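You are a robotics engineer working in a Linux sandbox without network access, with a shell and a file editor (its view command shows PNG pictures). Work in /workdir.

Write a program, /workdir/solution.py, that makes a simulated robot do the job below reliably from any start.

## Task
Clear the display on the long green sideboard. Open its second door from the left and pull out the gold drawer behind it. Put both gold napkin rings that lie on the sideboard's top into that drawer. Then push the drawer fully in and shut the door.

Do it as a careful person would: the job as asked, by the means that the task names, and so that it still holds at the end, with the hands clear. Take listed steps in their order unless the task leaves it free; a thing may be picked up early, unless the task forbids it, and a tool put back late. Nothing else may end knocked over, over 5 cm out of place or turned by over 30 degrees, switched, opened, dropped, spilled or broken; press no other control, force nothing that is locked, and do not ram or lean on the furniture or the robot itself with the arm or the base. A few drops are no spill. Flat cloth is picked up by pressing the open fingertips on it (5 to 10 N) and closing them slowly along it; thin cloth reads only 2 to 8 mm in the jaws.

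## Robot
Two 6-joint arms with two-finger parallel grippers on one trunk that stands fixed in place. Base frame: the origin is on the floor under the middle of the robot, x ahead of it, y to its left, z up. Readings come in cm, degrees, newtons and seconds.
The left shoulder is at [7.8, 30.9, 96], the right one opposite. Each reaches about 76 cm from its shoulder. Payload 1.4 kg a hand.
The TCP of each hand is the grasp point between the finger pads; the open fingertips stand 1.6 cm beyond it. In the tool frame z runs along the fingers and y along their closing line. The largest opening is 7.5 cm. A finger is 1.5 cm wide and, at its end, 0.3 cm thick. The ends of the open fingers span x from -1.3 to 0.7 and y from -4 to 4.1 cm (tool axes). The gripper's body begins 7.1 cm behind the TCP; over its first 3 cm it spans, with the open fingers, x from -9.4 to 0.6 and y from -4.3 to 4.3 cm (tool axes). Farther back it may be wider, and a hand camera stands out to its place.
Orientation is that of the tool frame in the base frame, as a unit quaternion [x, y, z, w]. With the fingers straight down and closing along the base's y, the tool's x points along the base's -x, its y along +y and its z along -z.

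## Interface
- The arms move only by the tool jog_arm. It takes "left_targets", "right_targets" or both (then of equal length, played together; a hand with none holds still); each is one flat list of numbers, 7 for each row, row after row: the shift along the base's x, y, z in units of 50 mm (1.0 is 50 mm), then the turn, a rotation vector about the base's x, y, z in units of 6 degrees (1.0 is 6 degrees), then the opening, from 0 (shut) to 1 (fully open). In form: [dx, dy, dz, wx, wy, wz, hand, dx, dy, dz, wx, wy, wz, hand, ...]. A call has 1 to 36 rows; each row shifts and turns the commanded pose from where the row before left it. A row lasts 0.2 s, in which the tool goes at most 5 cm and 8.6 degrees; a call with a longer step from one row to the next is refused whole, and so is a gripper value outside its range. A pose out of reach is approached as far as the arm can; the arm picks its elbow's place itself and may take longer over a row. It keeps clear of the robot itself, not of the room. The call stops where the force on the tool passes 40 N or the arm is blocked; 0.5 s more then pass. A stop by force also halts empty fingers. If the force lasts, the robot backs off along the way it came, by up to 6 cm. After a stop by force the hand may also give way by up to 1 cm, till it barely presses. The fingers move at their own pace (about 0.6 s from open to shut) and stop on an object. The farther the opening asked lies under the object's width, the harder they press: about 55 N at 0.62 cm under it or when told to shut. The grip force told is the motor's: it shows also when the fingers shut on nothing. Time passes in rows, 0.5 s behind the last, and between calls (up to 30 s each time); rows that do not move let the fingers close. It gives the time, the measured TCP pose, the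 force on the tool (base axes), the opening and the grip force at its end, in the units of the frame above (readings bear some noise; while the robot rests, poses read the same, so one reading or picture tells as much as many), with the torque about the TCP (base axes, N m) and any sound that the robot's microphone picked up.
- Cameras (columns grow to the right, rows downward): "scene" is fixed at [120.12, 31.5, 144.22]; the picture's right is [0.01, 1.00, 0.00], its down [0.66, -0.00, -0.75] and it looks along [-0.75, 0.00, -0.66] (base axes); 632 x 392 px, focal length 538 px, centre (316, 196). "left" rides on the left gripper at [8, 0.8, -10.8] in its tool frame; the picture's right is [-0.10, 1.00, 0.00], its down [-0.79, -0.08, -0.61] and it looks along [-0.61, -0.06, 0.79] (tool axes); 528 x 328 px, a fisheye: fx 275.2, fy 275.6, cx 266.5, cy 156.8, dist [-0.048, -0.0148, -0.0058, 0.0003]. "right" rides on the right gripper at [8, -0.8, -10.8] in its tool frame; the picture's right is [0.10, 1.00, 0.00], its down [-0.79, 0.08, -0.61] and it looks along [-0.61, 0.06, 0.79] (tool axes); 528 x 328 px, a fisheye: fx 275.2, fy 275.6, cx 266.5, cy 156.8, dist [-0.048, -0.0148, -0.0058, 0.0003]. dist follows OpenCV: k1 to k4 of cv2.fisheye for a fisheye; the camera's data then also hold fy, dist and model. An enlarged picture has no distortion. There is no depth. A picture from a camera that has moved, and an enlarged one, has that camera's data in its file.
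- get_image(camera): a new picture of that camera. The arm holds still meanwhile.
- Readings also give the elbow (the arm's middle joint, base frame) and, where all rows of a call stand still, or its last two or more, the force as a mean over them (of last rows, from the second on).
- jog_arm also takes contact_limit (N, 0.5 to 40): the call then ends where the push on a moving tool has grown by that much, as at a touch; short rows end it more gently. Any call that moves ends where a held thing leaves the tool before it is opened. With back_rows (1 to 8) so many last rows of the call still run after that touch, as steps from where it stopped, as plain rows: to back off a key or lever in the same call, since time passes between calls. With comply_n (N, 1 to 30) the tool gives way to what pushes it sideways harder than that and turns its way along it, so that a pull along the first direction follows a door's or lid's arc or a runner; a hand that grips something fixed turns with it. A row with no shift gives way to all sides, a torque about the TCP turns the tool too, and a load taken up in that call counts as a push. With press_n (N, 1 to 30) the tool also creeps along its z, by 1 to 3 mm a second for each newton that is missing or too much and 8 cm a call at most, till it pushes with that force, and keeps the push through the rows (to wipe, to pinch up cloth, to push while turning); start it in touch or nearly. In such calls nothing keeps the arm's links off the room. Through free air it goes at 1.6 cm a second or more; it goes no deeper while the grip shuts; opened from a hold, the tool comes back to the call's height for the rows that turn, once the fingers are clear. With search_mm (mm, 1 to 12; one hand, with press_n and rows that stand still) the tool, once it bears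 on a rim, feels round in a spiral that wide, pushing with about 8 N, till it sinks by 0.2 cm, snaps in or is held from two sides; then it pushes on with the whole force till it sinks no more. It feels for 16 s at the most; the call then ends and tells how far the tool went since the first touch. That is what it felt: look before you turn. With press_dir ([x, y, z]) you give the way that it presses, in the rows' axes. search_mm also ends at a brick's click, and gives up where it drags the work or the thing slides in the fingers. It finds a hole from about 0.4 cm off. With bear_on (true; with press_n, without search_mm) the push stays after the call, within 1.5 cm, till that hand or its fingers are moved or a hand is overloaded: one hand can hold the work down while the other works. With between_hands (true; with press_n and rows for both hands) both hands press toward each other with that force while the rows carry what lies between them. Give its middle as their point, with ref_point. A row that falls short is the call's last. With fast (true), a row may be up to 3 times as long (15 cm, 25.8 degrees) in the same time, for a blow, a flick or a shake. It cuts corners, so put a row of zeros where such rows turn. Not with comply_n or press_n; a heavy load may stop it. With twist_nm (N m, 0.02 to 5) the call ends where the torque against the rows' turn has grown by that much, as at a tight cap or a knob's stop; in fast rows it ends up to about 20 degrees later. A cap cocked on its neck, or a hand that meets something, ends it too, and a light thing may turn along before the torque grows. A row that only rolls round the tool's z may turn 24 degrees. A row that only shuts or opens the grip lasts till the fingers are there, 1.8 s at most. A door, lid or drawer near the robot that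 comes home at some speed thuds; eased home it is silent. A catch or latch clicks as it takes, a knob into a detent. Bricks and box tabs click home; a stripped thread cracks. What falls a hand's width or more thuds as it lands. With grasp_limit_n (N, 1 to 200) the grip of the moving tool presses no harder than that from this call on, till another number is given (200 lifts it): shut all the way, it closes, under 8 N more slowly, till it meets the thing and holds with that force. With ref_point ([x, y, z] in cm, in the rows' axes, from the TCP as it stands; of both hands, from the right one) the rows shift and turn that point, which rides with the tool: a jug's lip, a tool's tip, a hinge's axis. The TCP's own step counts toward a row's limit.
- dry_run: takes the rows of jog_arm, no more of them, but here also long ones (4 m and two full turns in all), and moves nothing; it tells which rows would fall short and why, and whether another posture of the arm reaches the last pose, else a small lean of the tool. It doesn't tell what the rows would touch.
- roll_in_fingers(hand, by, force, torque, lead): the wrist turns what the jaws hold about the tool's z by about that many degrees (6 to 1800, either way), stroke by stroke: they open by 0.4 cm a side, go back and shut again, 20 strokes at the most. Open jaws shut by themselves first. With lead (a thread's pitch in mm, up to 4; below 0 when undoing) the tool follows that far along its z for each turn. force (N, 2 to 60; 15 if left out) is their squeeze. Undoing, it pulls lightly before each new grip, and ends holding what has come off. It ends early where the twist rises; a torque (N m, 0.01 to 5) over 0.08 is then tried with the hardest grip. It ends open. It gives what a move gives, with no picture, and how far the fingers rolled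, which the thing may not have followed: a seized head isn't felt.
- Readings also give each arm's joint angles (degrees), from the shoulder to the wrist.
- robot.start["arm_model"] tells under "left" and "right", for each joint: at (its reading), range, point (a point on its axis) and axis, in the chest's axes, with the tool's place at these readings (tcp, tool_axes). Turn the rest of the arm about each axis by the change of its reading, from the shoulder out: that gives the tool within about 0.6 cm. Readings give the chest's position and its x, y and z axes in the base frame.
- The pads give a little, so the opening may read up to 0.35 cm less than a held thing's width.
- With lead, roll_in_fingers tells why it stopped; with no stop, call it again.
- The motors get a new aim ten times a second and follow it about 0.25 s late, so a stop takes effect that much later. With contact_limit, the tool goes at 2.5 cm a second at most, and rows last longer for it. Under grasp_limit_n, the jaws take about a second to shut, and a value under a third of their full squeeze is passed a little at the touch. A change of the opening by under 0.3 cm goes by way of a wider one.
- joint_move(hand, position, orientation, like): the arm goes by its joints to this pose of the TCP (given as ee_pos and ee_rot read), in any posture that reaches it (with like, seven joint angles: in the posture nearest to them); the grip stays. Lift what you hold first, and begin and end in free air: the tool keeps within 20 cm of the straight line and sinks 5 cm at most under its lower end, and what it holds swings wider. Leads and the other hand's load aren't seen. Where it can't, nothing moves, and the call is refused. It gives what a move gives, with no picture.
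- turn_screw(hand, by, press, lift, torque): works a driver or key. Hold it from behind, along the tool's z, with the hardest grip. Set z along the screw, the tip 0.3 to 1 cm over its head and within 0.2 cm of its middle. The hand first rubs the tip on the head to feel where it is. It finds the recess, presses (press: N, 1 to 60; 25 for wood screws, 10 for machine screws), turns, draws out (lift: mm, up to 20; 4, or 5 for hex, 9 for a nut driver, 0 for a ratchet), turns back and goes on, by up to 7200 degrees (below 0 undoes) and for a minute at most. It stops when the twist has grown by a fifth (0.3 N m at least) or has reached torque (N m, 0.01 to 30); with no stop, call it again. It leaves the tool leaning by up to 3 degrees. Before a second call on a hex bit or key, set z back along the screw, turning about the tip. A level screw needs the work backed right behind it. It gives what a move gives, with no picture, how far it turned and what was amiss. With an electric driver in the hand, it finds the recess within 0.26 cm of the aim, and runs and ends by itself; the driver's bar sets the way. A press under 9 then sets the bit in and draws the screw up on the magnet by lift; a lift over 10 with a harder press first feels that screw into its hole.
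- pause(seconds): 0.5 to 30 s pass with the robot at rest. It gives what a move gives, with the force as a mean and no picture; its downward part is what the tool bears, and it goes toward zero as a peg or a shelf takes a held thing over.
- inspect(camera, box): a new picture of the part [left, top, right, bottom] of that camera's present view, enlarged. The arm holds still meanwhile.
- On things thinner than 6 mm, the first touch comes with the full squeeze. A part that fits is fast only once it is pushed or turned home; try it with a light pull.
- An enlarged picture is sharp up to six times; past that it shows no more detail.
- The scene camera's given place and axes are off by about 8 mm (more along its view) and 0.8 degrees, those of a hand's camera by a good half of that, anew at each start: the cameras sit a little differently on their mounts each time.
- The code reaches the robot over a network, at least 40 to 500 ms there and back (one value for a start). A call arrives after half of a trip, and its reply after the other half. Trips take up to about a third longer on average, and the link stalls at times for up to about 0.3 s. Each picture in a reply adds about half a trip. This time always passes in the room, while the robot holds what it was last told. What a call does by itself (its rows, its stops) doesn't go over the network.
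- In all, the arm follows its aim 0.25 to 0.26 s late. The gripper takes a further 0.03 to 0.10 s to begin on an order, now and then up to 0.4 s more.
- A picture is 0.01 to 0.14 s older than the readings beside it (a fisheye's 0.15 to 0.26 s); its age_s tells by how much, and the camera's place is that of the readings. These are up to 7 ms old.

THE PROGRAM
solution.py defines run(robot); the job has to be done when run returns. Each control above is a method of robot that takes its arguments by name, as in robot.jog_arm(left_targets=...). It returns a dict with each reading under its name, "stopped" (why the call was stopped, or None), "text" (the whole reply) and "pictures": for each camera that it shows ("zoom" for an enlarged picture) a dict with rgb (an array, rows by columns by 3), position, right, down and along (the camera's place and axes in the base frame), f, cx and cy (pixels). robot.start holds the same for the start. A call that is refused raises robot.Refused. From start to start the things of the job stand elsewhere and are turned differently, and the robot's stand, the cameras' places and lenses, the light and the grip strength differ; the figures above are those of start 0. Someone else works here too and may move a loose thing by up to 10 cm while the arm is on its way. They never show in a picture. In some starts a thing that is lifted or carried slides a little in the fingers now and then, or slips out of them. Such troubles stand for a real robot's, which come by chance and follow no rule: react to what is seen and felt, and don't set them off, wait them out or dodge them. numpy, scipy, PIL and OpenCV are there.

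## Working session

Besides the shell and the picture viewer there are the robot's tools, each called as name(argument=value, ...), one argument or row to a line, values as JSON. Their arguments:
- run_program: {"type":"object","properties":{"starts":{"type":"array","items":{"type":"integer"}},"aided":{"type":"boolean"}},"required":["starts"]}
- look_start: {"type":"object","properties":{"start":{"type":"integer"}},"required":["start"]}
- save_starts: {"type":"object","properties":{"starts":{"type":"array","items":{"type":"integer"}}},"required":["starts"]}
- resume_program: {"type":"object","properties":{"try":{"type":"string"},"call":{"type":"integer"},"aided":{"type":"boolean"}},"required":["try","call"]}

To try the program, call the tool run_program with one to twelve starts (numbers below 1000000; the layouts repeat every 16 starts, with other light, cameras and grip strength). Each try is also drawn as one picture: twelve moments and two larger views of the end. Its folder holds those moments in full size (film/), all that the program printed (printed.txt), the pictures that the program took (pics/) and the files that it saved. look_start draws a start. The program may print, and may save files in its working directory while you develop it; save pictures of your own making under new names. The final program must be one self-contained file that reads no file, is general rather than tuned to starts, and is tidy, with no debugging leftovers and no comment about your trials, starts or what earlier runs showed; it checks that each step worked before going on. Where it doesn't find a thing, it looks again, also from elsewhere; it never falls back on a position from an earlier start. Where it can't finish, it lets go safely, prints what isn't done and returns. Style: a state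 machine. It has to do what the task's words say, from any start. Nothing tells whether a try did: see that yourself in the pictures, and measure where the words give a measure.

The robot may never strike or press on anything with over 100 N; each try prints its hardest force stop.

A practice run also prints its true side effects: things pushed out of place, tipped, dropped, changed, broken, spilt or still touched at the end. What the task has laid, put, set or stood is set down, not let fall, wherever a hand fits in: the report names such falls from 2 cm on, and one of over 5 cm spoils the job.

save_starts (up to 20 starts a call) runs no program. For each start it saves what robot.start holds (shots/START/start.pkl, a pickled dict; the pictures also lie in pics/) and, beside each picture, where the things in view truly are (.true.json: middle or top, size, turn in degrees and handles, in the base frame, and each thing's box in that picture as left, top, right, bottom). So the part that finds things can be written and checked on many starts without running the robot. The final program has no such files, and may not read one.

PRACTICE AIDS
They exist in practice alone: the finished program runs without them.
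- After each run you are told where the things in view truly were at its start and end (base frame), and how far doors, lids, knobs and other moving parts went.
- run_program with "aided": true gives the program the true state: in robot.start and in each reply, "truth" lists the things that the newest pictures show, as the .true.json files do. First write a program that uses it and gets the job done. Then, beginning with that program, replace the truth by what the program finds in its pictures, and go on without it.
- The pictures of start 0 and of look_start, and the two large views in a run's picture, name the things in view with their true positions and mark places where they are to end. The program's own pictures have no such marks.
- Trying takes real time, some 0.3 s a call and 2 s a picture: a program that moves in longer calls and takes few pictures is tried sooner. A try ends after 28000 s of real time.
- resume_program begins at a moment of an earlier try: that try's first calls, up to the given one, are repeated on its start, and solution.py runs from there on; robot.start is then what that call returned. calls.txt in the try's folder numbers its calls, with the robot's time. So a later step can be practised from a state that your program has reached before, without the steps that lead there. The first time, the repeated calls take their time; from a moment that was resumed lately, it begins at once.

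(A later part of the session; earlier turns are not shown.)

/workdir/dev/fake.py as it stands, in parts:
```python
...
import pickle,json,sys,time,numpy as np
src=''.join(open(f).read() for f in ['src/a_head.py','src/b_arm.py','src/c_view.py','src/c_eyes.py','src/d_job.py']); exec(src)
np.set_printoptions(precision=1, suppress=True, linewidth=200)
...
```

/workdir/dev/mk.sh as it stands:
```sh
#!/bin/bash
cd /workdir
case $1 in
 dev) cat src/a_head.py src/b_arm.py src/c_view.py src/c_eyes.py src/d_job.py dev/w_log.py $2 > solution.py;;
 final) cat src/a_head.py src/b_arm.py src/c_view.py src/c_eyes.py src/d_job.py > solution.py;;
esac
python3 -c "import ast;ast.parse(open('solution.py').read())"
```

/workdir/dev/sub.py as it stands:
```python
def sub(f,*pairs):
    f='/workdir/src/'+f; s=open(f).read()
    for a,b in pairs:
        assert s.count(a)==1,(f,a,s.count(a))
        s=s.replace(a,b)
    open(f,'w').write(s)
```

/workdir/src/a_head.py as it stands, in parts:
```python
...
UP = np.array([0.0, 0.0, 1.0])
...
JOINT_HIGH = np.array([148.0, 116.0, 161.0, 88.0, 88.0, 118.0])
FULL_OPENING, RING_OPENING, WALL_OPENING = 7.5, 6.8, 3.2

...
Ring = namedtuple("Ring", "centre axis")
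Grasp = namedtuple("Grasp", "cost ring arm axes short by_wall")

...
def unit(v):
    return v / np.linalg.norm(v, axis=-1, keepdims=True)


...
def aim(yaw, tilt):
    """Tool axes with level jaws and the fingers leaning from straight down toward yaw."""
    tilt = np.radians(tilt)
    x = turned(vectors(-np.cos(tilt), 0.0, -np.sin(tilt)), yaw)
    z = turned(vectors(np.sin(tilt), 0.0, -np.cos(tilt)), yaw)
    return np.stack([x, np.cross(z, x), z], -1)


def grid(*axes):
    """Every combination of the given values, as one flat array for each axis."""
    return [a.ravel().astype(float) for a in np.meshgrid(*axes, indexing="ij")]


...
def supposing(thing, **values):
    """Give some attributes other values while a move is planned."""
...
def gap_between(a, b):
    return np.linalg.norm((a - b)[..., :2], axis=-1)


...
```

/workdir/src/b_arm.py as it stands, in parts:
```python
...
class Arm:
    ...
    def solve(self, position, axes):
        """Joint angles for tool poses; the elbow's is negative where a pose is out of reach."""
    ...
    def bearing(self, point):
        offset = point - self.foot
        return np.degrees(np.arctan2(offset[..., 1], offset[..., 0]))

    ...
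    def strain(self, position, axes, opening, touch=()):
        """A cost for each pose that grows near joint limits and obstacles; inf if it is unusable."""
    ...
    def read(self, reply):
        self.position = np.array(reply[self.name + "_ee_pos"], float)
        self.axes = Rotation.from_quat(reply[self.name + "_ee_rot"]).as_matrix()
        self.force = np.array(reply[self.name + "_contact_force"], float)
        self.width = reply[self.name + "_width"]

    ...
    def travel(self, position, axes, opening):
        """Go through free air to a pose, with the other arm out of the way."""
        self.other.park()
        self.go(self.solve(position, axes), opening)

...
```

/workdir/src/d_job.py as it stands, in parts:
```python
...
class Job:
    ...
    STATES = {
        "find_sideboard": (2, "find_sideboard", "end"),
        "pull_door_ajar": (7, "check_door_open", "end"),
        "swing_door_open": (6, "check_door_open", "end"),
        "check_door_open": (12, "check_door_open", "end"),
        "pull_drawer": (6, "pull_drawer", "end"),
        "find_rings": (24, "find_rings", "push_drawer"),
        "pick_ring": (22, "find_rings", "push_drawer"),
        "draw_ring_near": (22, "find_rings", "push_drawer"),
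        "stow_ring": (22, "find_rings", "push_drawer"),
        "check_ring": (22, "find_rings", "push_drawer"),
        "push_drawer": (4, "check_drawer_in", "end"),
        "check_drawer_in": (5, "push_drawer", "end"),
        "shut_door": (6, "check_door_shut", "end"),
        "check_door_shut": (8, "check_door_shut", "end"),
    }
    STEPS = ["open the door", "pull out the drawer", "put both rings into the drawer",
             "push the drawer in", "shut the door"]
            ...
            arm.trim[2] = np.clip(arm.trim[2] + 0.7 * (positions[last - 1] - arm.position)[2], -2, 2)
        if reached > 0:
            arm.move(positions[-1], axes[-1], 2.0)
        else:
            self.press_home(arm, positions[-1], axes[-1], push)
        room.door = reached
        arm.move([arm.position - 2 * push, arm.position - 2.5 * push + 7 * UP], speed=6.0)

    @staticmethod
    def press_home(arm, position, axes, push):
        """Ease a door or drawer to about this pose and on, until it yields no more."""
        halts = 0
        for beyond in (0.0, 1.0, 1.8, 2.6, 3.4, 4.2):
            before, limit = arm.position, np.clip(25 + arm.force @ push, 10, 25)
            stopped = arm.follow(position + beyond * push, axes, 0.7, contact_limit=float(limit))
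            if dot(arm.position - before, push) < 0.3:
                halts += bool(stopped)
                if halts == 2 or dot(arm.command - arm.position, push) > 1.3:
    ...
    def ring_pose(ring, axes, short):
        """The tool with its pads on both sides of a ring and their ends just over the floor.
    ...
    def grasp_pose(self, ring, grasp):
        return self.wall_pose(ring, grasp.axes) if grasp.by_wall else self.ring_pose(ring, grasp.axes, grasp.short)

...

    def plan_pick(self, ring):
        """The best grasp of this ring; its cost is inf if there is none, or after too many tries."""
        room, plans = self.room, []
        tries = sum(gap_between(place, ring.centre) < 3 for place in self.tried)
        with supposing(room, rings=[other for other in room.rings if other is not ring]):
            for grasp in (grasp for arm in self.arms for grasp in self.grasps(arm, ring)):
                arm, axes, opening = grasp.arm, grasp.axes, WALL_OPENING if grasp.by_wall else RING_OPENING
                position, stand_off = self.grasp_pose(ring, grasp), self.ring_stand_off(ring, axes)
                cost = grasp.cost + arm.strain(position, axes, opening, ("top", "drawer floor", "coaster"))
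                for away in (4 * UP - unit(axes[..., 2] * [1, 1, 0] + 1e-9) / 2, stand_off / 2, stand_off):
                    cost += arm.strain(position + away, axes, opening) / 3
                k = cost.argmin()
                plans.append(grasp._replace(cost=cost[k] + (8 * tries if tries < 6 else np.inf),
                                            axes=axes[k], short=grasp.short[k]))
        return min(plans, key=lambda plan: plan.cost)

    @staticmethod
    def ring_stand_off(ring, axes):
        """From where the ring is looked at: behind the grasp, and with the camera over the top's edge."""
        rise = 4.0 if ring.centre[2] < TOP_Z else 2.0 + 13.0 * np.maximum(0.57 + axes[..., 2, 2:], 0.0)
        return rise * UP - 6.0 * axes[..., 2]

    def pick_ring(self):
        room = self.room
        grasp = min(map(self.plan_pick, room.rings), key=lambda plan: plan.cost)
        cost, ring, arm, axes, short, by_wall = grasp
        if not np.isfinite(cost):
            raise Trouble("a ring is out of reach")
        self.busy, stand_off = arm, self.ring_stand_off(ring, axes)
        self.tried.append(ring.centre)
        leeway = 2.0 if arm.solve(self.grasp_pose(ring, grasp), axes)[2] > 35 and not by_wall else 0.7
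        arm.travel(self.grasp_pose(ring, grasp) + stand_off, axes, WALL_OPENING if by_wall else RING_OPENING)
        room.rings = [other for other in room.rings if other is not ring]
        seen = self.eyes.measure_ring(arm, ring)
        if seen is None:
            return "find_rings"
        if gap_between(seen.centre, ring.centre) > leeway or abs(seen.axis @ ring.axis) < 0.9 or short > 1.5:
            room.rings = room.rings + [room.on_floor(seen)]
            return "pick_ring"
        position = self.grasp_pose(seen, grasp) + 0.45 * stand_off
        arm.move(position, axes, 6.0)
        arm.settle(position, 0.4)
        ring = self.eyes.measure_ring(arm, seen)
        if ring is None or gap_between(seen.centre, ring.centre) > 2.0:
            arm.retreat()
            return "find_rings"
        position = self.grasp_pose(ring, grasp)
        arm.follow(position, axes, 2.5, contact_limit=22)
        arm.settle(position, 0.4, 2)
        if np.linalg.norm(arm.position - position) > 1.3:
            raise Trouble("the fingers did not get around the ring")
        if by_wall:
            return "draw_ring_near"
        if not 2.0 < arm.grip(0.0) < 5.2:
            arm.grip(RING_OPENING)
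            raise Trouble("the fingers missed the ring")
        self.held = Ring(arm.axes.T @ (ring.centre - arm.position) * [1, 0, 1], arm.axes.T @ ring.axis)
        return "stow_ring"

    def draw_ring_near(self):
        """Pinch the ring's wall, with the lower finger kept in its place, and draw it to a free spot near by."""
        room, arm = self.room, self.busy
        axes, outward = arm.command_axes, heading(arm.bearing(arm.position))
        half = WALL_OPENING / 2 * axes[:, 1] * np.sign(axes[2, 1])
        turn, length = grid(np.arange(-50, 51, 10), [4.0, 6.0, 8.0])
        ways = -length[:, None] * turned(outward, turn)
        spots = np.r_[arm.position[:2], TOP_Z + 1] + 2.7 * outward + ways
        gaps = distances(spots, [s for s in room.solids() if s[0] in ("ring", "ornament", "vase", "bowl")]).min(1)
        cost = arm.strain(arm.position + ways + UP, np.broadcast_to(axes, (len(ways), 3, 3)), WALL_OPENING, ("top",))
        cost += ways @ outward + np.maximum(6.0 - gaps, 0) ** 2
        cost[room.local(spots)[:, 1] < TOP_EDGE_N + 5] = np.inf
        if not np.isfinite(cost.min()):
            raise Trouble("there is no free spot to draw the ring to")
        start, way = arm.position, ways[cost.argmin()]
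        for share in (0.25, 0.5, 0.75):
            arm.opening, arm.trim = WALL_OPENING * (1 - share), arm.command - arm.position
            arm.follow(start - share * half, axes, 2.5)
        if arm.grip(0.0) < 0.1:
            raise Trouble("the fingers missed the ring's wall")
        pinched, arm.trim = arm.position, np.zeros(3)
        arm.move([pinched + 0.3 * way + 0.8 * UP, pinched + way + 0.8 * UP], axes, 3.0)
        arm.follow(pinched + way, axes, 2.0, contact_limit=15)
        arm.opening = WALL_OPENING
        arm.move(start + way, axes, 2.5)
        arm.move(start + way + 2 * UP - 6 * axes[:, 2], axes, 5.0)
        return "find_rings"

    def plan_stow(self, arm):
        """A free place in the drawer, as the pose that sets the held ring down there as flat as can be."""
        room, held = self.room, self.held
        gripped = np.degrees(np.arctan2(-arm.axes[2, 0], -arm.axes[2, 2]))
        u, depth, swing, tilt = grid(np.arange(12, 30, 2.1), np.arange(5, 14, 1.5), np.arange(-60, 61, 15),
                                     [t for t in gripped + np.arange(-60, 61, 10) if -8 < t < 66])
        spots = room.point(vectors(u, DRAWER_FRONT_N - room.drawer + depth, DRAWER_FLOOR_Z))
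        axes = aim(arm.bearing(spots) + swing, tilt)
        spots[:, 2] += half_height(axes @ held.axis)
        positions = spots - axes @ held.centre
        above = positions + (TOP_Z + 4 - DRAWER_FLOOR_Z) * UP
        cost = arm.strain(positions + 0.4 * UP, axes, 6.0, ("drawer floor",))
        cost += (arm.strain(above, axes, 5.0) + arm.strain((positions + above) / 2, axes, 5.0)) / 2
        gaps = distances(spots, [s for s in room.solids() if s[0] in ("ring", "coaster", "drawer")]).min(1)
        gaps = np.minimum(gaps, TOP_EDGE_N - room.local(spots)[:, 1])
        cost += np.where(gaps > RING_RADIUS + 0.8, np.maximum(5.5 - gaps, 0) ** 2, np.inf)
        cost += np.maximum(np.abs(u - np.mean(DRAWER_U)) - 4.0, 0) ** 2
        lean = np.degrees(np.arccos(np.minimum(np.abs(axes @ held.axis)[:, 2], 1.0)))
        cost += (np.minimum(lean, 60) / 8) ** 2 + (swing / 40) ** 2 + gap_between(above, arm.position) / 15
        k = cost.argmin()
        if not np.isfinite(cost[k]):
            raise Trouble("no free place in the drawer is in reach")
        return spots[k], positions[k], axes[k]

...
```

```bash
cd /workdir && cp -r src src_v2 && python3 - <<'E'
import re
exec(open('/workdir/dev/sub.py').read())
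f='/workdir/src/d_job.py'; s=open(f).read()
a=s.index('    @staticmethod\n    def wall_pose'); b=s.index('    @staticmethod\n    def ring_stand_off')
s=s[:a]+'''    def plan_pick(self, ring):
        """The best grasp of this ring; its cost is inf if there is none, or after too many tries.

        A grasp that stays too short still serves to look at the ring from near by.
        """
        room, plans = self.room, []
        swing, tilt, short = grid(np.arange(-90, 91, 10), np.arange(0, 76, 3), [0.0, 0.4, 0.8, 1.1, 2.2, 3.5])
        tries = sum(gap_between(place, ring.centre) < 3 for place in self.tried)
        for arm in self.arms:
            axes = aim(arm.bearing(ring.centre) + swing, tilt)
            position, stand_off = self.ring_pose(ring, axes, short), self.ring_stand_off(ring, axes)
            cost = (swing / 40) ** 2 + 12 * short + 100 * np.maximum(short - 0.8, 0)
            if ring.axis[2] > 0.5:
                cost += ((tilt - 30) / 14) ** 2
            else:
                cost += 200 * (axes[..., 1] @ ring.axis) ** 2 + np.minimum(tilt, abs(tilt - 60) + 6) / 2
            with supposing(room, rings=[other for other in room.rings if other is not ring]):
                cost += arm.strain(position, axes, RING_OPENING, ("top", "drawer floor", "coaster"))
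                for away in (4 * UP - unit(axes[..., 2] * [1, 1, 0] + 1e-9) / 2, stand_off / 2, stand_off):
                    cost += arm.strain(position + away, axes, RING_OPENING) / 3
            k = cost.argmin()
            plans.append(Grasp(cost[k] + (8 * tries if tries < 6 else np.inf), ring, arm, axes[k], short[k]))
        return min(plans, key=lambda plan: plan.cost)

'''+s[b:]
a=s.index('    def draw_ring_near'); b=s.index('    def plan_stow')
s=s[:a]+s[b:]
open(f,'w').write(s)
sub('d_job.py',('''        "draw_ring_near": (22, "find_rings", "push_drawer"),
''',''),
('''        grasp = min(map(self.plan_pick, room.rings), key=lambda plan: plan.cost)
        cost, ring, arm, axes, short, by_wall = grasp
''','''        cost, ring, arm, axes, short = min(map(self.plan_pick, room.rings), key=lambda plan: plan.cost)
'''),
('''        leeway = 2.0 if arm.solve(self.grasp_pose(ring, grasp), axes)[2] > 35 and not by_wall else 0.7
        arm.travel(self.grasp_pose(ring, grasp) + stand_off, axes, WALL_OPENING if by_wall else RING_OPENING)
''','''        position = self.ring_pose(ring, axes, short)
        leeway = 2.0 if arm.solve(position, axes)[2] > 35 else 0.7
        arm.travel(position + stand_off, axes, RING_OPENING)
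'''),
("self.grasp_pose(seen, grasp) + 0.45","self.ring_pose(seen, axes, short) + 0.45"),
("position = self.grasp_pose(ring, grasp)","position = self.ring_pose(ring, axes, short)"),
('''        if by_wall:
            return "draw_ring_near"
''',''))
sub('a_head.py',("FULL_OPENING, RING_OPENING, WALL_OPENING = 7.5, 6.8, 3.2","FULL_OPENING, RING_OPENING = 7.5, 6.8"),('"cost ring arm axes short by_wall"','"cost ring arm axes short"'))
E
dev/mk.sh dev; python3 dev/fake.py $(seq 0 15) 2>&1 | tail -20; sed -n '/    def pick_ring/,/    def plan_stow/p' src/d_job.py
```

```text
start 0 The job is done.
start 1 The job is done.
start 2 The job is done.
start 3 The job is done.
start 4      !! margin check_door_shut left [136.2  60.3  27.1 -10.9  58.5  93.6]
The job is done.
start 5 The job is done.
start 6 The job is done.
start 7 The job is done.
start 8 The job is done.
start 9 The job is done.
start 10 The job is done.
start 11 The job is done.
start 12 The job is done.
start 13 The job is done.
start 14 The job is done.
start 15 The job is done.
    def pick_ring(self):
        room = self.room
        cost, ring, arm, axes, short = min(map(self.plan_pick, room.rings), key=lambda plan: plan.cost)
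        if not np.isfinite(cost):
            raise Trouble("a ring is out of reach")
        self.busy, stand_off = arm, self.ring_stand_off(ring, axes)
        self.tried.append(ring.centre)
        position = self.ring_pose(ring, axes, short)
        leeway = 2.0 if arm.solve(position, axes)[2] > 35 else 0.7
        arm.travel(position + stand_off, axes, RING_OPENING)
        room.rings = [other for other in room.rings if other is not ring]
        seen = self.eyes.measure_ring(arm, ring)
        if seen is None:
            return "find_rings"
        if gap_between(seen.centre, ring.centre) > leeway or abs(seen.axis @ ring.axis) < 0.9 or short > 1.5:
            room.rings = room.rings + [room.on_floor(seen)]
            return "pick_ring"
        position = self.ring_pose(seen, axes, short) + 0.45 * stand_off
        arm.move(position, axes, 6.0)
        arm.settle(position, 0.4)
        ring = self.eyes.measure_ring(arm, seen)
        if ring is None or gap_between(seen.centre, ring.centre) > 2.0:
            arm.retreat()
            return "find_rings"
        position = self.ring_pose(ring, axes, short)
        arm.follow(position, axes, 2.5, contact_limit=22)
        arm.settle(position, 0.4, 2)
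        if np.linalg.norm(arm.position - position) > 1.3:
            raise Trouble("the fingers did not get around the ring")
        if not 2.0 < arm.grip(0.0) < 5.2:
            arm.grip(RING_OPENING)
            raise Trouble("the fingers missed the ring")
        self.held = Ring(arm.axes.T @ (ring.centre - arm.position) * [1, 0, 1], arm.axes.T @ ring.axis)
        return "stow_ring"

    def plan_stow(self, arm):
```

```bash
cd /workdir && ls && wc -l src/*.py && cat dev/mk.sh && cat dev/chk.sh && ls runs | tail -30
```

```text
dev
pics
runs
shots
solution.py
src
src_v1
src_v2
start0
v
  226 src/a_head.py
  282 src/b_arm.py
  243 src/c_eyes.py
  182 src/c_view.py
  568 src/d_job.py
 1501 total
#!/bin/bash
cd /workdir
case $1 in
 dev) cat src/a_head.py src/b_arm.py src/c_view.py src/c_eyes.py src/d_job.py dev/w_log.py $2 > solution.py;;
 final) cat src/a_head.py src/b_arm.py src/c_view.py src/c_eyes.py src/d_job.py > solution.py;;
esac
python3 -c "import ast;ast.parse(open('solution.py').read())"
#!/bin/bash
# anomalies, state counts and last true ring heights
for r in "$@"; do echo "#### $r  $(grep '^== ' $r/log.txt | awk '{c[$2]++} END{for(k in c) if(c[k]>(k~/ring|check_door_open|pull_drawer/?(k=="find_rings"?3:2):1)) printf "%s:%d ",k,c[k]}') $(grep 'TRUE' $r/log.txt | tail -1 | sed -E 's/.*TRUE//; s/[()]//g; s/ +/ /g')"
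grep -E "^!!|\['" $r/log.txt | grep -v "job is done" | sed -E "s/  +/ /g; s/\[ /[/g; s/ \]/]/g; s/stopped in row [0-9]+ \((left|right) hand\): //; s/the force on the tool //" | cut -c1-150; done
013_start30
013_start31
014_start27
015_start18
016_start18
017_start28
018_start28
019_start24
019_start3
019_start32
019_start34
019_start39
019_start42
019_start43
019_start7
020_start27
020_start42
021_start42
022_start10
022_start34
022_start41
022_start42
023_start10
023_start34
023_start42
024_start10
024_start26
024_start42
025_start10
026_start10
```

```bash
cd /workdir && cat src/a_head.py src/b_arm.py
```

```text
"""Put the two napkin rings into the drawer behind the sideboard's second door, and shut both.

Lengths are in cm and angles in degrees. The sideboard's frame (u, n, z) has its origin on the
floor under the second door's pull, u along the front toward that door's hinge and n into the
sideboard. The frame, the door's angle, the knob and the loose things are found in pictures;
only the build of the furniture and of the robot is given here.
"""
from collections import Counter, namedtuple
from contextlib import contextmanager, suppress

import cv2
import numpy as np
from scipy import ndimage
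from scipy.spatial.transform import Rotation

UP = np.array([0.0, 0.0, 1.0])

# The sideboard, in its own frame.
TOP_Z, TOP_EDGE_N = 76.0, 3.1
DOOR_TOP_Z, DOOR_FRONT_N, DOOR_BACK_N, DOOR_END_U = 73.9, 1.25, 3.05, -3.55
HINGE = np.array([46.8, 2.0, 0.0])
PULL, PULL_WIDTH, PULL_SPACING = np.array([0.0, 1.3, 74.0]), 3.5, 7.6
KNOB, KNOB_RADIUS = np.array([20.65, 5.1, 66.8]), 0.9
DRAWER_U, DRAWER_FRONT_N, DRAWER_FLOOR_Z, DRAWER_RIM_Z = (-1.9, 43.3), 6.55, 64.0, 70.1
RING_RADIUS, RING_HEIGHT, RING_COUNT = 2.2, 2.5, 2

# The arms. Joints: heading, shoulder, elbow (0 is straight), wrist pitch, wrist bend, roll.
SHOULDER_Z, SHOULDER_OUT, UPPER_ARM, FOREARM, WRIST_LINK = 96.0, 2.0, 26.4, 25.23, 7.39
ELBOW_OFFSET = 13.77
WRIST_TO_TCP = np.array([4.4, 0.0, 16.64])
JOINT_LOW = np.array([-148.0, -88.0, 0.0, -88.0, -88.0, -118.0])
JOINT_HIGH = np.array([148.0, 116.0, 161.0, 88.0, 88.0, 118.0])
FULL_OPENING, RING_OPENING = 7.5, 6.8

# In the tool frame: the hand's camera, a line of sight past the fingers, and a finger's outline as
# that camera sees it (y from the pad outward).
CAMERA, CLEAR_SIGHT = np.array([8.0, 0.0, -10.8]), np.array([-0.31, 0.0, 0.95])
FINGER_OUTLINE = np.array([(-3.13, 0.0, -2.03), (-0.94, 0.0, 1.16), (0.43, 0.0, 1.66),
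                           (0.85, 0.13, 1.22), (0.85, 0.7, -1.66), (0.85, 2.13, -5.03)])

Ring = namedtuple("Ring", "centre axis")
Grasp = namedtuple("Grasp", "cost ring arm axes short")


class Trouble(Exception):
    """A step did not work out; the state machine decides whether to try it again."""


# ---------------------------------------------------------------- geometry

def unit(v):
    return v / np.linalg.norm(v, axis=-1, keepdims=True)


def dot(a, b):
    return (a * b).sum(-1)


def vectors(*parts):
    return np.stack(np.broadcast_arrays(*parts), -1).astype(float)


def heading(yaw):
    return vectors(np.cos(np.radians(yaw)), np.sin(np.radians(yaw)), 0.0)


def turned(v, yaw):
    """The vector v turned about the vertical."""
    v = np.asarray(v, float)
    return v[..., :1] * heading(yaw) + v[..., 1:2] * heading(np.add(yaw, 90.0)) + v[..., 2:] * UP


def aim(yaw, tilt):
    """Tool axes with level jaws and the fingers leaning from straight down toward yaw."""
    tilt = np.radians(tilt)
    x = turned(vectors(-np.cos(tilt), 0.0, -np.sin(tilt)), yaw)
    z = turned(vectors(np.sin(tilt), 0.0, -np.cos(tilt)), yaw)
    return np.stack([x, np.cross(z, x), z], -1)


def grid(*axes):
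    """Every combination of the given values, as one flat array for each axis."""
    return [a.ravel().astype(float) for a in np.meshgrid(*axes, indexing="ij")]


@contextmanager
def supposing(thing, **values):
    """Give some attributes other values while a move is planned."""
    before = {name: getattr(thing, name) for name in values}
    vars(thing).update(values)
    try:
        yield
    finally:
        vars(thing).update(before)


def turn_between(start, end):
    return np.degrees(Rotation.from_matrix(end @ start.T).as_rotvec())


def half_height(axis):
    """How far a ring with this axis reaches below its centre."""
    rise = np.minimum(np.abs(axis[..., 2]), 1.0)
    return RING_HEIGHT / 2 * rise + RING_RADIUS * np.sqrt(1 - rise ** 2)


def gap_between(a, b):
    return np.linalg.norm((a - b)[..., :2], axis=-1)


class Room:
    """What is known of the furniture and the things on it."""

    def __init__(self):
        self.origin, self.yaw = None, 0.0
        self.door, self.drawer = 0.0, 0.0
        self.knob = KNOB.copy()
        self.rings, self.stowed = [], []             # still to be picked up; set down in the drawer
        self.ornaments, self.coasters = [], []       # all of them in the base frame

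    def point(self, local):
        return self.origin + turned(local, self.yaw)

    def local(self, point):
        return turned(point - self.origin, -self.yaw)

    def shift(self, by):
        """Put right a first estimate of the origin, and of what was seen along with it."""
        self.origin = self.origin + by
        self.rings = [Ring(centre + by, axis) for centre, axis in self.rings]
        self.ornaments = [centre + by for centre in self.ornaments]

    def on_door(self, local, angle):
        """Where a point of the shut door goes when the door stands at this angle."""
        return self.point(HINGE + turned(np.asarray(local, float) - HINGE, angle))

    def knob_at(self, drawn):
        return self.point(self.knob - vectors(0.0, drawn, 0.0))

    def drawer_middle(self):
        return self.point([np.mean(DRAWER_U), (DRAWER_FRONT_N - self.drawer + TOP_EDGE_N) / 2, DRAWER_FLOOR_Z + 1])

    def floor_under(self, point):
        return TOP_Z if point[2] > DRAWER_RIM_Z + 2 and self.local(point)[1] > TOP_EDGE_N - 1 else DRAWER_FLOOR_Z

    def on_floor(self, ring):
        """The ring at the height at which it must truly lie."""
        return Ring(np.r_[ring.centre[:2], self.floor_under(ring.centre) + half_height(ring.axis)], ring.axis)

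    def in_sight(self, eye, point):
        """Whether nothing but loose things stands between the eye and the point."""
        far = np.linalg.norm(eye - point, axis=-1, keepdims=True)
        steps = np.minimum(np.r_[np.arange(1.5, 22.0, 0.7), np.arange(22.0, 80.0, 3.0)], far)
        line = point[..., None, :] + steps[..., None] * unit(eye - point)[..., None, :]
        fixed = [s for s in self.solids() if s[0] not in ("ring", "coaster", "ornament", "knob", "pull")]
        return distances(line, fixed).min((-1, -2)) > 0

    def solids(self):
        """Upright rounded boxes: (name, x, y, yaw, half sizes in x and y, rounding, bottom, top)."""
        found = [("robot", 6, 0, 0, 12, 42, 0, 78, 86), ("robot", -1, 0, 0, 0, 0, 3.5, 86, 200),
                 ("robot", 6, 0, 0, 0, 0, 8, 0, 78)]
        if self.origin is None:
            return found

        def box(name, u, n, z, rounding=0.0, angle=0.0):
            x, y, _ = self.on_door([np.mean(u), np.mean(n), 0.0], angle)
            found.append((name, x, y, self.yaw + angle, np.ptp(u) / 2, np.ptp(n) / 2, rounding, *z))

        front, face = (DOOR_FRONT_N, DOOR_BACK_N), DRAWER_FRONT_N - self.drawer
        walls = (DRAWER_FLOOR_Z - 0.6, DRAWER_RIM_Z)
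        box("top", (-56, 152), (TOP_EDGE_N, 50), (72, TOP_Z))
        box("carcass", (-56, 152), (DRAWER_FRONT_N + 1, 50), (0, 72))
        box("other doors", (-56, DOOR_END_U), front, (22, DOOR_TOP_Z))
        box("other doors", (48, 152), front, (22, DOOR_TOP_Z))
        box("other pull", -PULL_SPACING + np.array([-0.5, 0.5]) * PULL_WIDTH, (-0.5, 2), (73.3, 74.1))
        box("door", (DOOR_END_U, 47.8), front, (22, DOOR_TOP_Z), angle=self.door)
        box("pull", np.array([-0.5, 0.5]) * PULL_WIDTH, (-0.5, 2), (73.3, 74.1), angle=self.door)
        box("drawer", DRAWER_U, (face, face + 1), walls)
        box("drawer", (DRAWER_U[0], DRAWER_U[0] + 1), (face, 9), walls)
        box("drawer", (DRAWER_U[1] - 1, DRAWER_U[1]), (face, 9), walls)
        box("drawer floor", DRAWER_U, (face, 9), (walls[0], DRAWER_FLOOR_Z))
        box("knob", [self.knob[0]], (face - 1, face), self.knob[2] + np.array([-1, 1]), KNOB_RADIUS)
        box("lamp", (-32, -19), (20.5, 33), (TOP_Z, 160))
        box("lamp", [-25.5], [27], (121, 160), 21)
        box("vase", [25], [30], (TOP_Z, 120), 12.5)
        box("bowl", (50, 85), [27], (TOP_Z + 6, 90), 17)
        box("bowl", (54, 81), [27], (TOP_Z, 90), 14)
        for (x, y, z), axis in self.rings + self.stowed:
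            found.append(("ring", x, y, 0, 0, 0, RING_RADIUS, z - half_height(axis), z + half_height(axis)))
        for x, y, _ in self.coasters:
            found.append(("coaster", x, y, 0, 0, 0, 4.8, DRAWER_FLOOR_Z, DRAWER_FLOOR_Z + 0.8))
        for x, y, _ in self.ornaments:
            found.append(("ornament", x, y, self.yaw, 2.3, 2.3, 0.3, TOP_Z, TOP_Z + 2.5))
            found.append(("ornament", x, y, 0, 0, 0, 2.3, TOP_Z, TOP_Z + 9))
        return found


def distances(points, solids):
    """The signed distance from each point to each solid."""
    x, y, yaw, half_x, half_y, rounding, bottom, top = np.array([s[1:] for s in solids], np.float32).T
    points = points.astype(np.float32)
    dx, dy, z = points[..., :1] - x, points[..., 1:2] - y, points[..., 2:]
    cos, sin = np.cos(np.radians(yaw)), np.sin(np.radians(yaw))

    def combine(a, b):
        outside = np.sqrt(np.maximum(a, 0) ** 2 + np.maximum(b, 0) ** 2)
        return outside + np.minimum(np.maximum(a, b), 0)

    level = combine(np.abs(dx * cos + dy * sin) - half_x, np.abs(dy * cos - dx * sin) - half_y)
    return combine(level - rounding, np.maximum(bottom - z, z - top))


def finger_spheres(opening, spacing=1.18):
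    """Spheres (x, y, z, radius) in the tool frame that fill both fingers."""
    z = np.arange(1.3, -7.0, -spacing)
    radius = np.interp(z, [-7.0, 1.3], [1.4, 0.3])
    back = np.interp(z, [-7.0, -5.6, -4.2, 1.3], [-9.4, -7.6, -5.6, -1.3])
    return np.concatenate([vectors(x, side * (opening / 2 + radius), z, radius)
                           for side in (-1, 1) for x in (0.7 - radius, back + radius)])


def hand_spheres(opening, side):
    body = [(x, y, -8.8, 2.0) for x in (-1.4, -7.4) for y in (-2.6, 2.6)]
    motors = [(-4.4, 0.0, -12.0, 3.2), (-4.4, 0.0, -16.6, 3.5)]
    camera = [(8.8, 0.8 * side, -11.8, 1.8), (5.6, 0.8 * side, -12.0, 0.9), (2.4, 0.8 * side, -12.0, 0.9)]
    return np.concatenate([finger_spheres(opening), body, motors, camera])


# ---------------------------------------------------------------- arms

class Arm:
    """One arm: its kinematics, the planning of its moves and the calls that carry them out."""

    def __init__(self, robot, room, name):
        self.robot, self.room, self.name = robot, room, name
        self.side = 1 if name == "left" else -1
        self.foot = np.array([6.0, 30.0 * self.side, SHOULDER_Z])
        self.home = np.array([10.0 if self.side > 0 else -55.0, -10.0, 102.0, 72.0, 0.0, 0.0])
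        self.other, self.parked = None, False
        self.random = np.random.default_rng(0)
        self.read(robot.start)
        self.opening = self.width
        self.forget_command()

    # kinematics

    def solve(self, position, axes):
        """Joint angles for tool poses; the elbow's is negative where a pose is out of reach."""
        wrist = position - axes @ WRIST_TO_TCP - self.foot
        yaw = np.degrees(np.arctan2(wrist[..., 1], wrist[..., 0]))
        out, across = heading(yaw), heading(yaw + 90)
        x, z = axes[..., 0], axes[..., 2]
        bend = np.clip(dot(z, across), -0.9999, 0.9999)
        link = unit(z - bend[..., None] * across + 1e-9)
        level_x = np.cross(across, link)
        roll = np.degrees(np.arctan2(dot(x, np.cross(z, level_x)), dot(x, level_x)))
        joint = wrist - WRIST_LINK * link
        reach, rise = dot(joint, out) - SHOULDER_OUT, joint[..., 2]
        cos = (reach ** 2 + rise ** 2 - UPPER_ARM ** 2 - FOREARM ** 2) / (2 * UPPER_ARM * FOREARM)
        elbow = np.arccos(np.clip(cos, -1, 1))
        shoulder = np.degrees(np.arctan2(reach, rise) - np.arctan2(
            FOREARM * np.sin(elbow), UPPER_ARM + FOREARM * np.cos(elbow)))
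        elbow = np.degrees(elbow) - 100 * np.maximum(cos - 1, 0)
        pitch = np.degrees(np.arctan2(dot(link, out), link[..., 2])) % 360
        return vectors(yaw, shoulder, elbow, pitch - shoulder - elbow - ELBOW_OFFSET,
                       np.degrees(np.arcsin(bend)), roll)

    def place(self, joints):
        """The tool's position and axes, and spheres that fill the arm's links."""
        yaw, shoulder, elbow, pitch, bend, roll = np.moveaxis(joints, -1, 0)
        out, across = heading(yaw), heading(yaw + 90)

        def mix(a, b, angle):
            angle = np.radians(angle)[..., None]
            return a * np.cos(angle) + b * np.sin(angle)

        start = self.foot + SHOULDER_OUT * out
        middle = start + UPPER_ARM * mix(UP, out, shoulder)
        end = middle + FOREARM * mix(UP, out, shoulder + elbow)
        link = mix(UP, out, shoulder + elbow + pitch + ELBOW_OFFSET)
        wrist, level_x, z = end + WRIST_LINK * link, np.cross(across, link), mix(link, across, bend)
        x = mix(level_x, np.cross(z, level_x), roll)
        axes = np.stack([x, np.cross(z, x), z], -1)
        links = [start + (middle - start) * t for t in (0.5, 0.75, 1.0)]
        links += [middle + (end - middle) * t for t in (0.25, 0.5, 0.75, 1.0)] + [wrist - 4 * level_x]
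        return wrist + axes @ WRIST_TO_TCP, axes, np.stack(links, -2)

    def spheres(self, joints, opening):
        position, axes, links = self.place(joints)
        hand = hand_spheres(opening, self.side)
        centres = position[..., None, :] + hand[:, :3] @ np.swapaxes(axes, -1, -2)
        return np.concatenate([centres, links], -2), np.r_[hand[:, 3], np.full(links.shape[-2], 3.8)]

    @property
    def joints(self):
        return self.solve(self.position, self.axes)

    def bearing(self, point):
        offset = point - self.foot
        return np.degrees(np.arctan2(offset[..., 1], offset[..., 0]))

    def within_reach(self, positions, axes):
        """The positions, drawn toward the shoulder where they would stretch the elbow nearly straight."""
        for _ in range(40):
            stretched = self.solve(positions, axes)[:, 2:3] < 14
            if not stretched.any():
                break
            positions = positions - 0.1 * stretched * unit(positions - self.foot)
        return positions

    # planning

    def clearance(self, joints, opening, other_joints, touch=()):
        """The least gap to anything; the fingers' front half may meet what touch names."""
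        centres, radii = self.spheres(joints, opening)
        others = zip(*(part[-13:] for part in self.other.spheres(other_joints, 0.0)))
        solids = self.room.solids() + [("arm", x, y, 0, 0, 0, r + 2, z - r - 2, z + r + 2)
                                       for (x, y, z), r in others]
        gaps = distances(centres, solids) - radii[:, None].astype(np.float32)
        front = np.flatnonzero(finger_spheres(opening)[:, 2] > -3.5)
        for k, solid in enumerate(solids):
            if solid[0] in touch:
                gaps[..., front, k] = np.inf
        return gaps.min((-1, -2))

    def strain(self, position, axes, opening, touch=()):
        """A cost for each pose that grows near joint limits and obstacles; inf if it is unusable."""
        joints = self.solve(position, axes)
        margin = np.minimum(joints - JOINT_LOW, JOINT_HIGH - joints)
        usable = (margin > [3, 3, 8, 3, 8, 3]).all(-1)
        cost = np.full(usable.shape, np.inf)
        if usable.any():
            gap = self.clearance(joints[usable], opening, self.other.home, touch)
            limits = (np.maximum([15, 15, 35, 15, 30, 15] - margin[usable], 0) ** 2).sum(-1) / 150
            cost[usable] = np.where(gap > 0.2, limits + np.maximum(3.0 - gap, 0) ** 2, np.inf)
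        return cost

    def route(self, goal, opening):
        """A smooth way through free air to these joint angles, as tool poses."""
        start = self.joints
        t = np.linspace(0, 1, 33)
        line = start + t[:, None] * (goal - start)
        waves = np.sin(np.pi * t[:, None] * [1, 2, 3])
        ends = self.clearance(line[[0, -1]], opening, self.other.joints)
        wanted = np.minimum(5.0, np.minimum(ends[0] + 25 * t, ends[1] + 25 * (1 - t)))

        def judge(bows):
            ways = line + waves @ bows
            gaps = self.clearance(ways, opening, self.other.joints)
            beyond = np.maximum(np.maximum(JOINT_LOW + 5 - ways, ways - JOINT_HIGH + 5), 0)
            length = np.linalg.norm(np.diff(ways, axis=1) * [1, 1, 1, 0.5, 0.5, 0.3], axis=-1).sum(1)
            lack = np.maximum(wanted - gaps, 0)
            return length + 6 * (lack ** 2).sum(1) + 3 * beyond.sum((1, 2)), lack.max(1), gaps.min(1)

        bow = np.zeros((3, 6))
        _, lack, gap = (value[0] for value in judge(bow[None]))
        for spread in (20, 20, 14, 14, 10, 10, 7, 7, 5, 5, 3, 3):
            if lack < 0.5:
                break
            bows = bow + self.random.normal(size=(40, 3, 6)) * spread * [[1.0], [0.5], [0.3]]
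            bows[0] = bow
            cost, lacks, gaps = judge(bows)
            bow, lack, gap = (value[cost.argmin()] for value in (bows, lacks, gaps))
        if gap < min(1.0, ends.min() - 0.5):
            raise Trouble(f"the {self.name} arm has no free way")
        return self.place(line + waves @ bow)[:2]

    # moving

    def read(self, reply):
        self.position = np.array(reply[self.name + "_ee_pos"], float)
        self.axes = Rotation.from_quat(reply[self.name + "_ee_rot"]).as_matrix()
        self.force = np.array(reply[self.name + "_contact_force"], float)
        self.width = reply[self.name + "_width"]

    def forget_command(self):
        self.command, self.command_axes = self.position.copy(), self.axes.copy()
        self.trim = np.zeros(3)

    def send(self, rows, **options):
        """Play rows of (shift, turn); gives the reason if the robot stopped them."""
        for first in range(0, len(rows), 36):
            part = rows[first:first + 36]
            flat = [float(v) for shift, turn in part
                    for v in (*shift / 5, *turn / 6, min(self.opening / FULL_OPENING, 1.0))]
            try:
                reply = self.robot.jog_arm(**{self.name + "_targets": flat}, **options)
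            except self.robot.Refused as refusal:
                raise Trouble(f"a move was refused ({refusal})")
            self.read(reply)
            self.other.read(reply)
            for shift, turn in part:
                self.command = self.command + shift
                self.command_axes = Rotation.from_rotvec(np.radians(turn)).as_matrix() @ self.command_axes
            astray = np.linalg.norm(self.position - self.command) > 5
            if reply["stopped"] or astray or "now the measured" in reply["text"] or "out of reach" in reply["text"]:
                self.forget_command()
                return reply["stopped"] or "fell short"
        return None

    def follow(self, positions, axes, speed=12.0, **options):
        """Take the tool through these poses at so many cm a second."""
        positions = np.vstack([self.command, np.reshape(positions, (-1, 3)) + self.trim])
        turns = Rotation.from_matrix(np.concatenate(
            [self.command_axes[None], np.broadcast_to(axes, (len(positions) - 1, 3, 3))]))
        swings = (turns[1:] * turns[:-1].inv()).as_rotvec()
        need = np.maximum(np.linalg.norm(np.diff(positions, axis=0), axis=1) / (0.2 * speed),
                          np.degrees(np.linalg.norm(swings, axis=1)) / min(7.0, 2.0 + 0.4 * speed))
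        clock = np.r_[0.0, np.cumsum(need + 1e-6)]
        at = np.interp(np.linspace(0, clock[-1], int(np.ceil(clock[-1])) + 1), clock, np.arange(len(clock)))
        leg = np.minimum(at.astype(int), len(swings) - 1)
        share = (at - leg)[:, None]
        places = positions[leg] + share * (positions[leg + 1] - positions[leg])
        poses = Rotation.from_rotvec(share * swings[leg]) * turns[leg]
        places[1:] = self.within_reach(places, poses.as_matrix())[1:]
        self.parked = False
        return self.send(list(zip(np.diff(places, axis=0),
                                  np.degrees((poses[1:] * poses[:-1].inv()).as_rotvec()))), **options)

    def move(self, positions, axes=None, speed=12.0, **options):
        """Like follow, for a move on which nothing should be met."""
        stopped = self.follow(positions, self.command_axes if axes is None else axes, speed, **options)
        nearly = np.linalg.norm(self.position - np.reshape(positions, (-1, 3))[-1]) < 2.5
        if stopped and not (stopped == "fell short" and nearly):
            raise Trouble(f"the {self.name} arm was stopped ({stopped})")

    def settle(self, position, within=0.3, tries=3):
        """Make up for the joints' give until the tool is read at this place."""
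        for _ in range(tries):
            miss = position - self.position
            if np.linalg.norm(miss) < within:
                break
            self.trim = np.clip(self.command - position + 0.9 * miss, -2.5, 2.5)
            self.move(position, speed=6.0)

    def creep(self, position, axes):
        """Go straight to a place in short steps that each make up for the joints' give, or until a touch."""
        steps, touches = int(np.linalg.norm(position - self.position) / 0.9) + 1, 0
        for goal in [*np.linspace(self.position, position, steps + 1)[1:], position, position, position]:
            if touches == 2 or np.linalg.norm(position - self.position) < 0.35:
                break
            self.trim = np.clip(self.command - self.position, -2.5, 2.5)
            touches += bool(self.follow(goal, axes, 1.5, contact_limit=20))

    def grip(self, opening):
        self.opening = opening
        self.send([(np.zeros(3), np.zeros(3))] * 3)
        return self.width

    def retreat(self):
        """Draw the tool out of a tight place, along the straight way that is freest."""
        if self.clearance(self.joints, self.opening, self.other.joints) > 2.5:
            return
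        back, inward = -self.axes[:, 2], -heading(self.bearing(self.position))
        ways = 7.0 * unit(np.array([back, back + UP, UP, 3 * UP + inward, UP + inward]))
        joints = self.solve(self.position + ways[:, None] * np.array([[0.3], [0.6], [1.0]]), self.axes)
        beyond = np.maximum(np.maximum(JOINT_LOW + 3 - joints, joints - JOINT_HIGH + 3), 0).sum((1, 2))
        gaps = np.minimum(self.clearance(joints, self.opening, self.other.joints), 4.0).sum(1)
        self.trim = np.zeros(3)
        self.follow(self.position + ways[(gaps - beyond).argmax()], self.axes, 6.0)

    def travel(self, position, axes, opening):
        """Go through free air to a pose, with the other arm out of the way."""
        self.other.park()
        self.go(self.solve(position, axes), opening)

    def go(self, joints, opening):
        positions, axes = self.route(joints, max(opening, self.opening))
        self.opening = opening
        fading = np.linspace(1, 0, len(positions))[:, None] * (self.command - self.position)
        self.trim = np.zeros(3)
        self.move((positions + fading)[1:], axes[1:], speed=18.0)

    def park(self):
        """Fold the arm over its own side of the trunk."""
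        if not self.parked:
            self.go(self.home, self.opening)
            self.parked = True


def cheapest_chain(costs, joints, stiffness):
    """One option for each step, with the least sum of costs and changes of posture.

    The chain ends early where no option of a step can be used. Gives the options and the sum.
    """
    total, links, kept = None, [], []
    for cost, posture in zip(costs, joints):
        options = np.argsort(cost)[:400]
        options = options[np.isfinite(cost[options])]
        if not len(options):
            break
        if total is None:
            total = cost[options]
        else:
            change = ((posture[options][:, None] - before[None]) ** 2).sum(-1)
            through = total + np.where(change < 40.0 ** 2, stiffness * change, np.inf)
            if not np.isfinite(through).any():
                break
            links.append(through.argmin(1))
            total = through.min(1) + cost[options]
        kept.append(options)
        before = posture[options]
    if total is None:
        return [], np.inf
    chain = [total.argmin()]
    for link in reversed(links):
        chain.insert(0, link[chain[0]])
    return [options[k] for options, k in zip(kept, chain)], total.min()
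```

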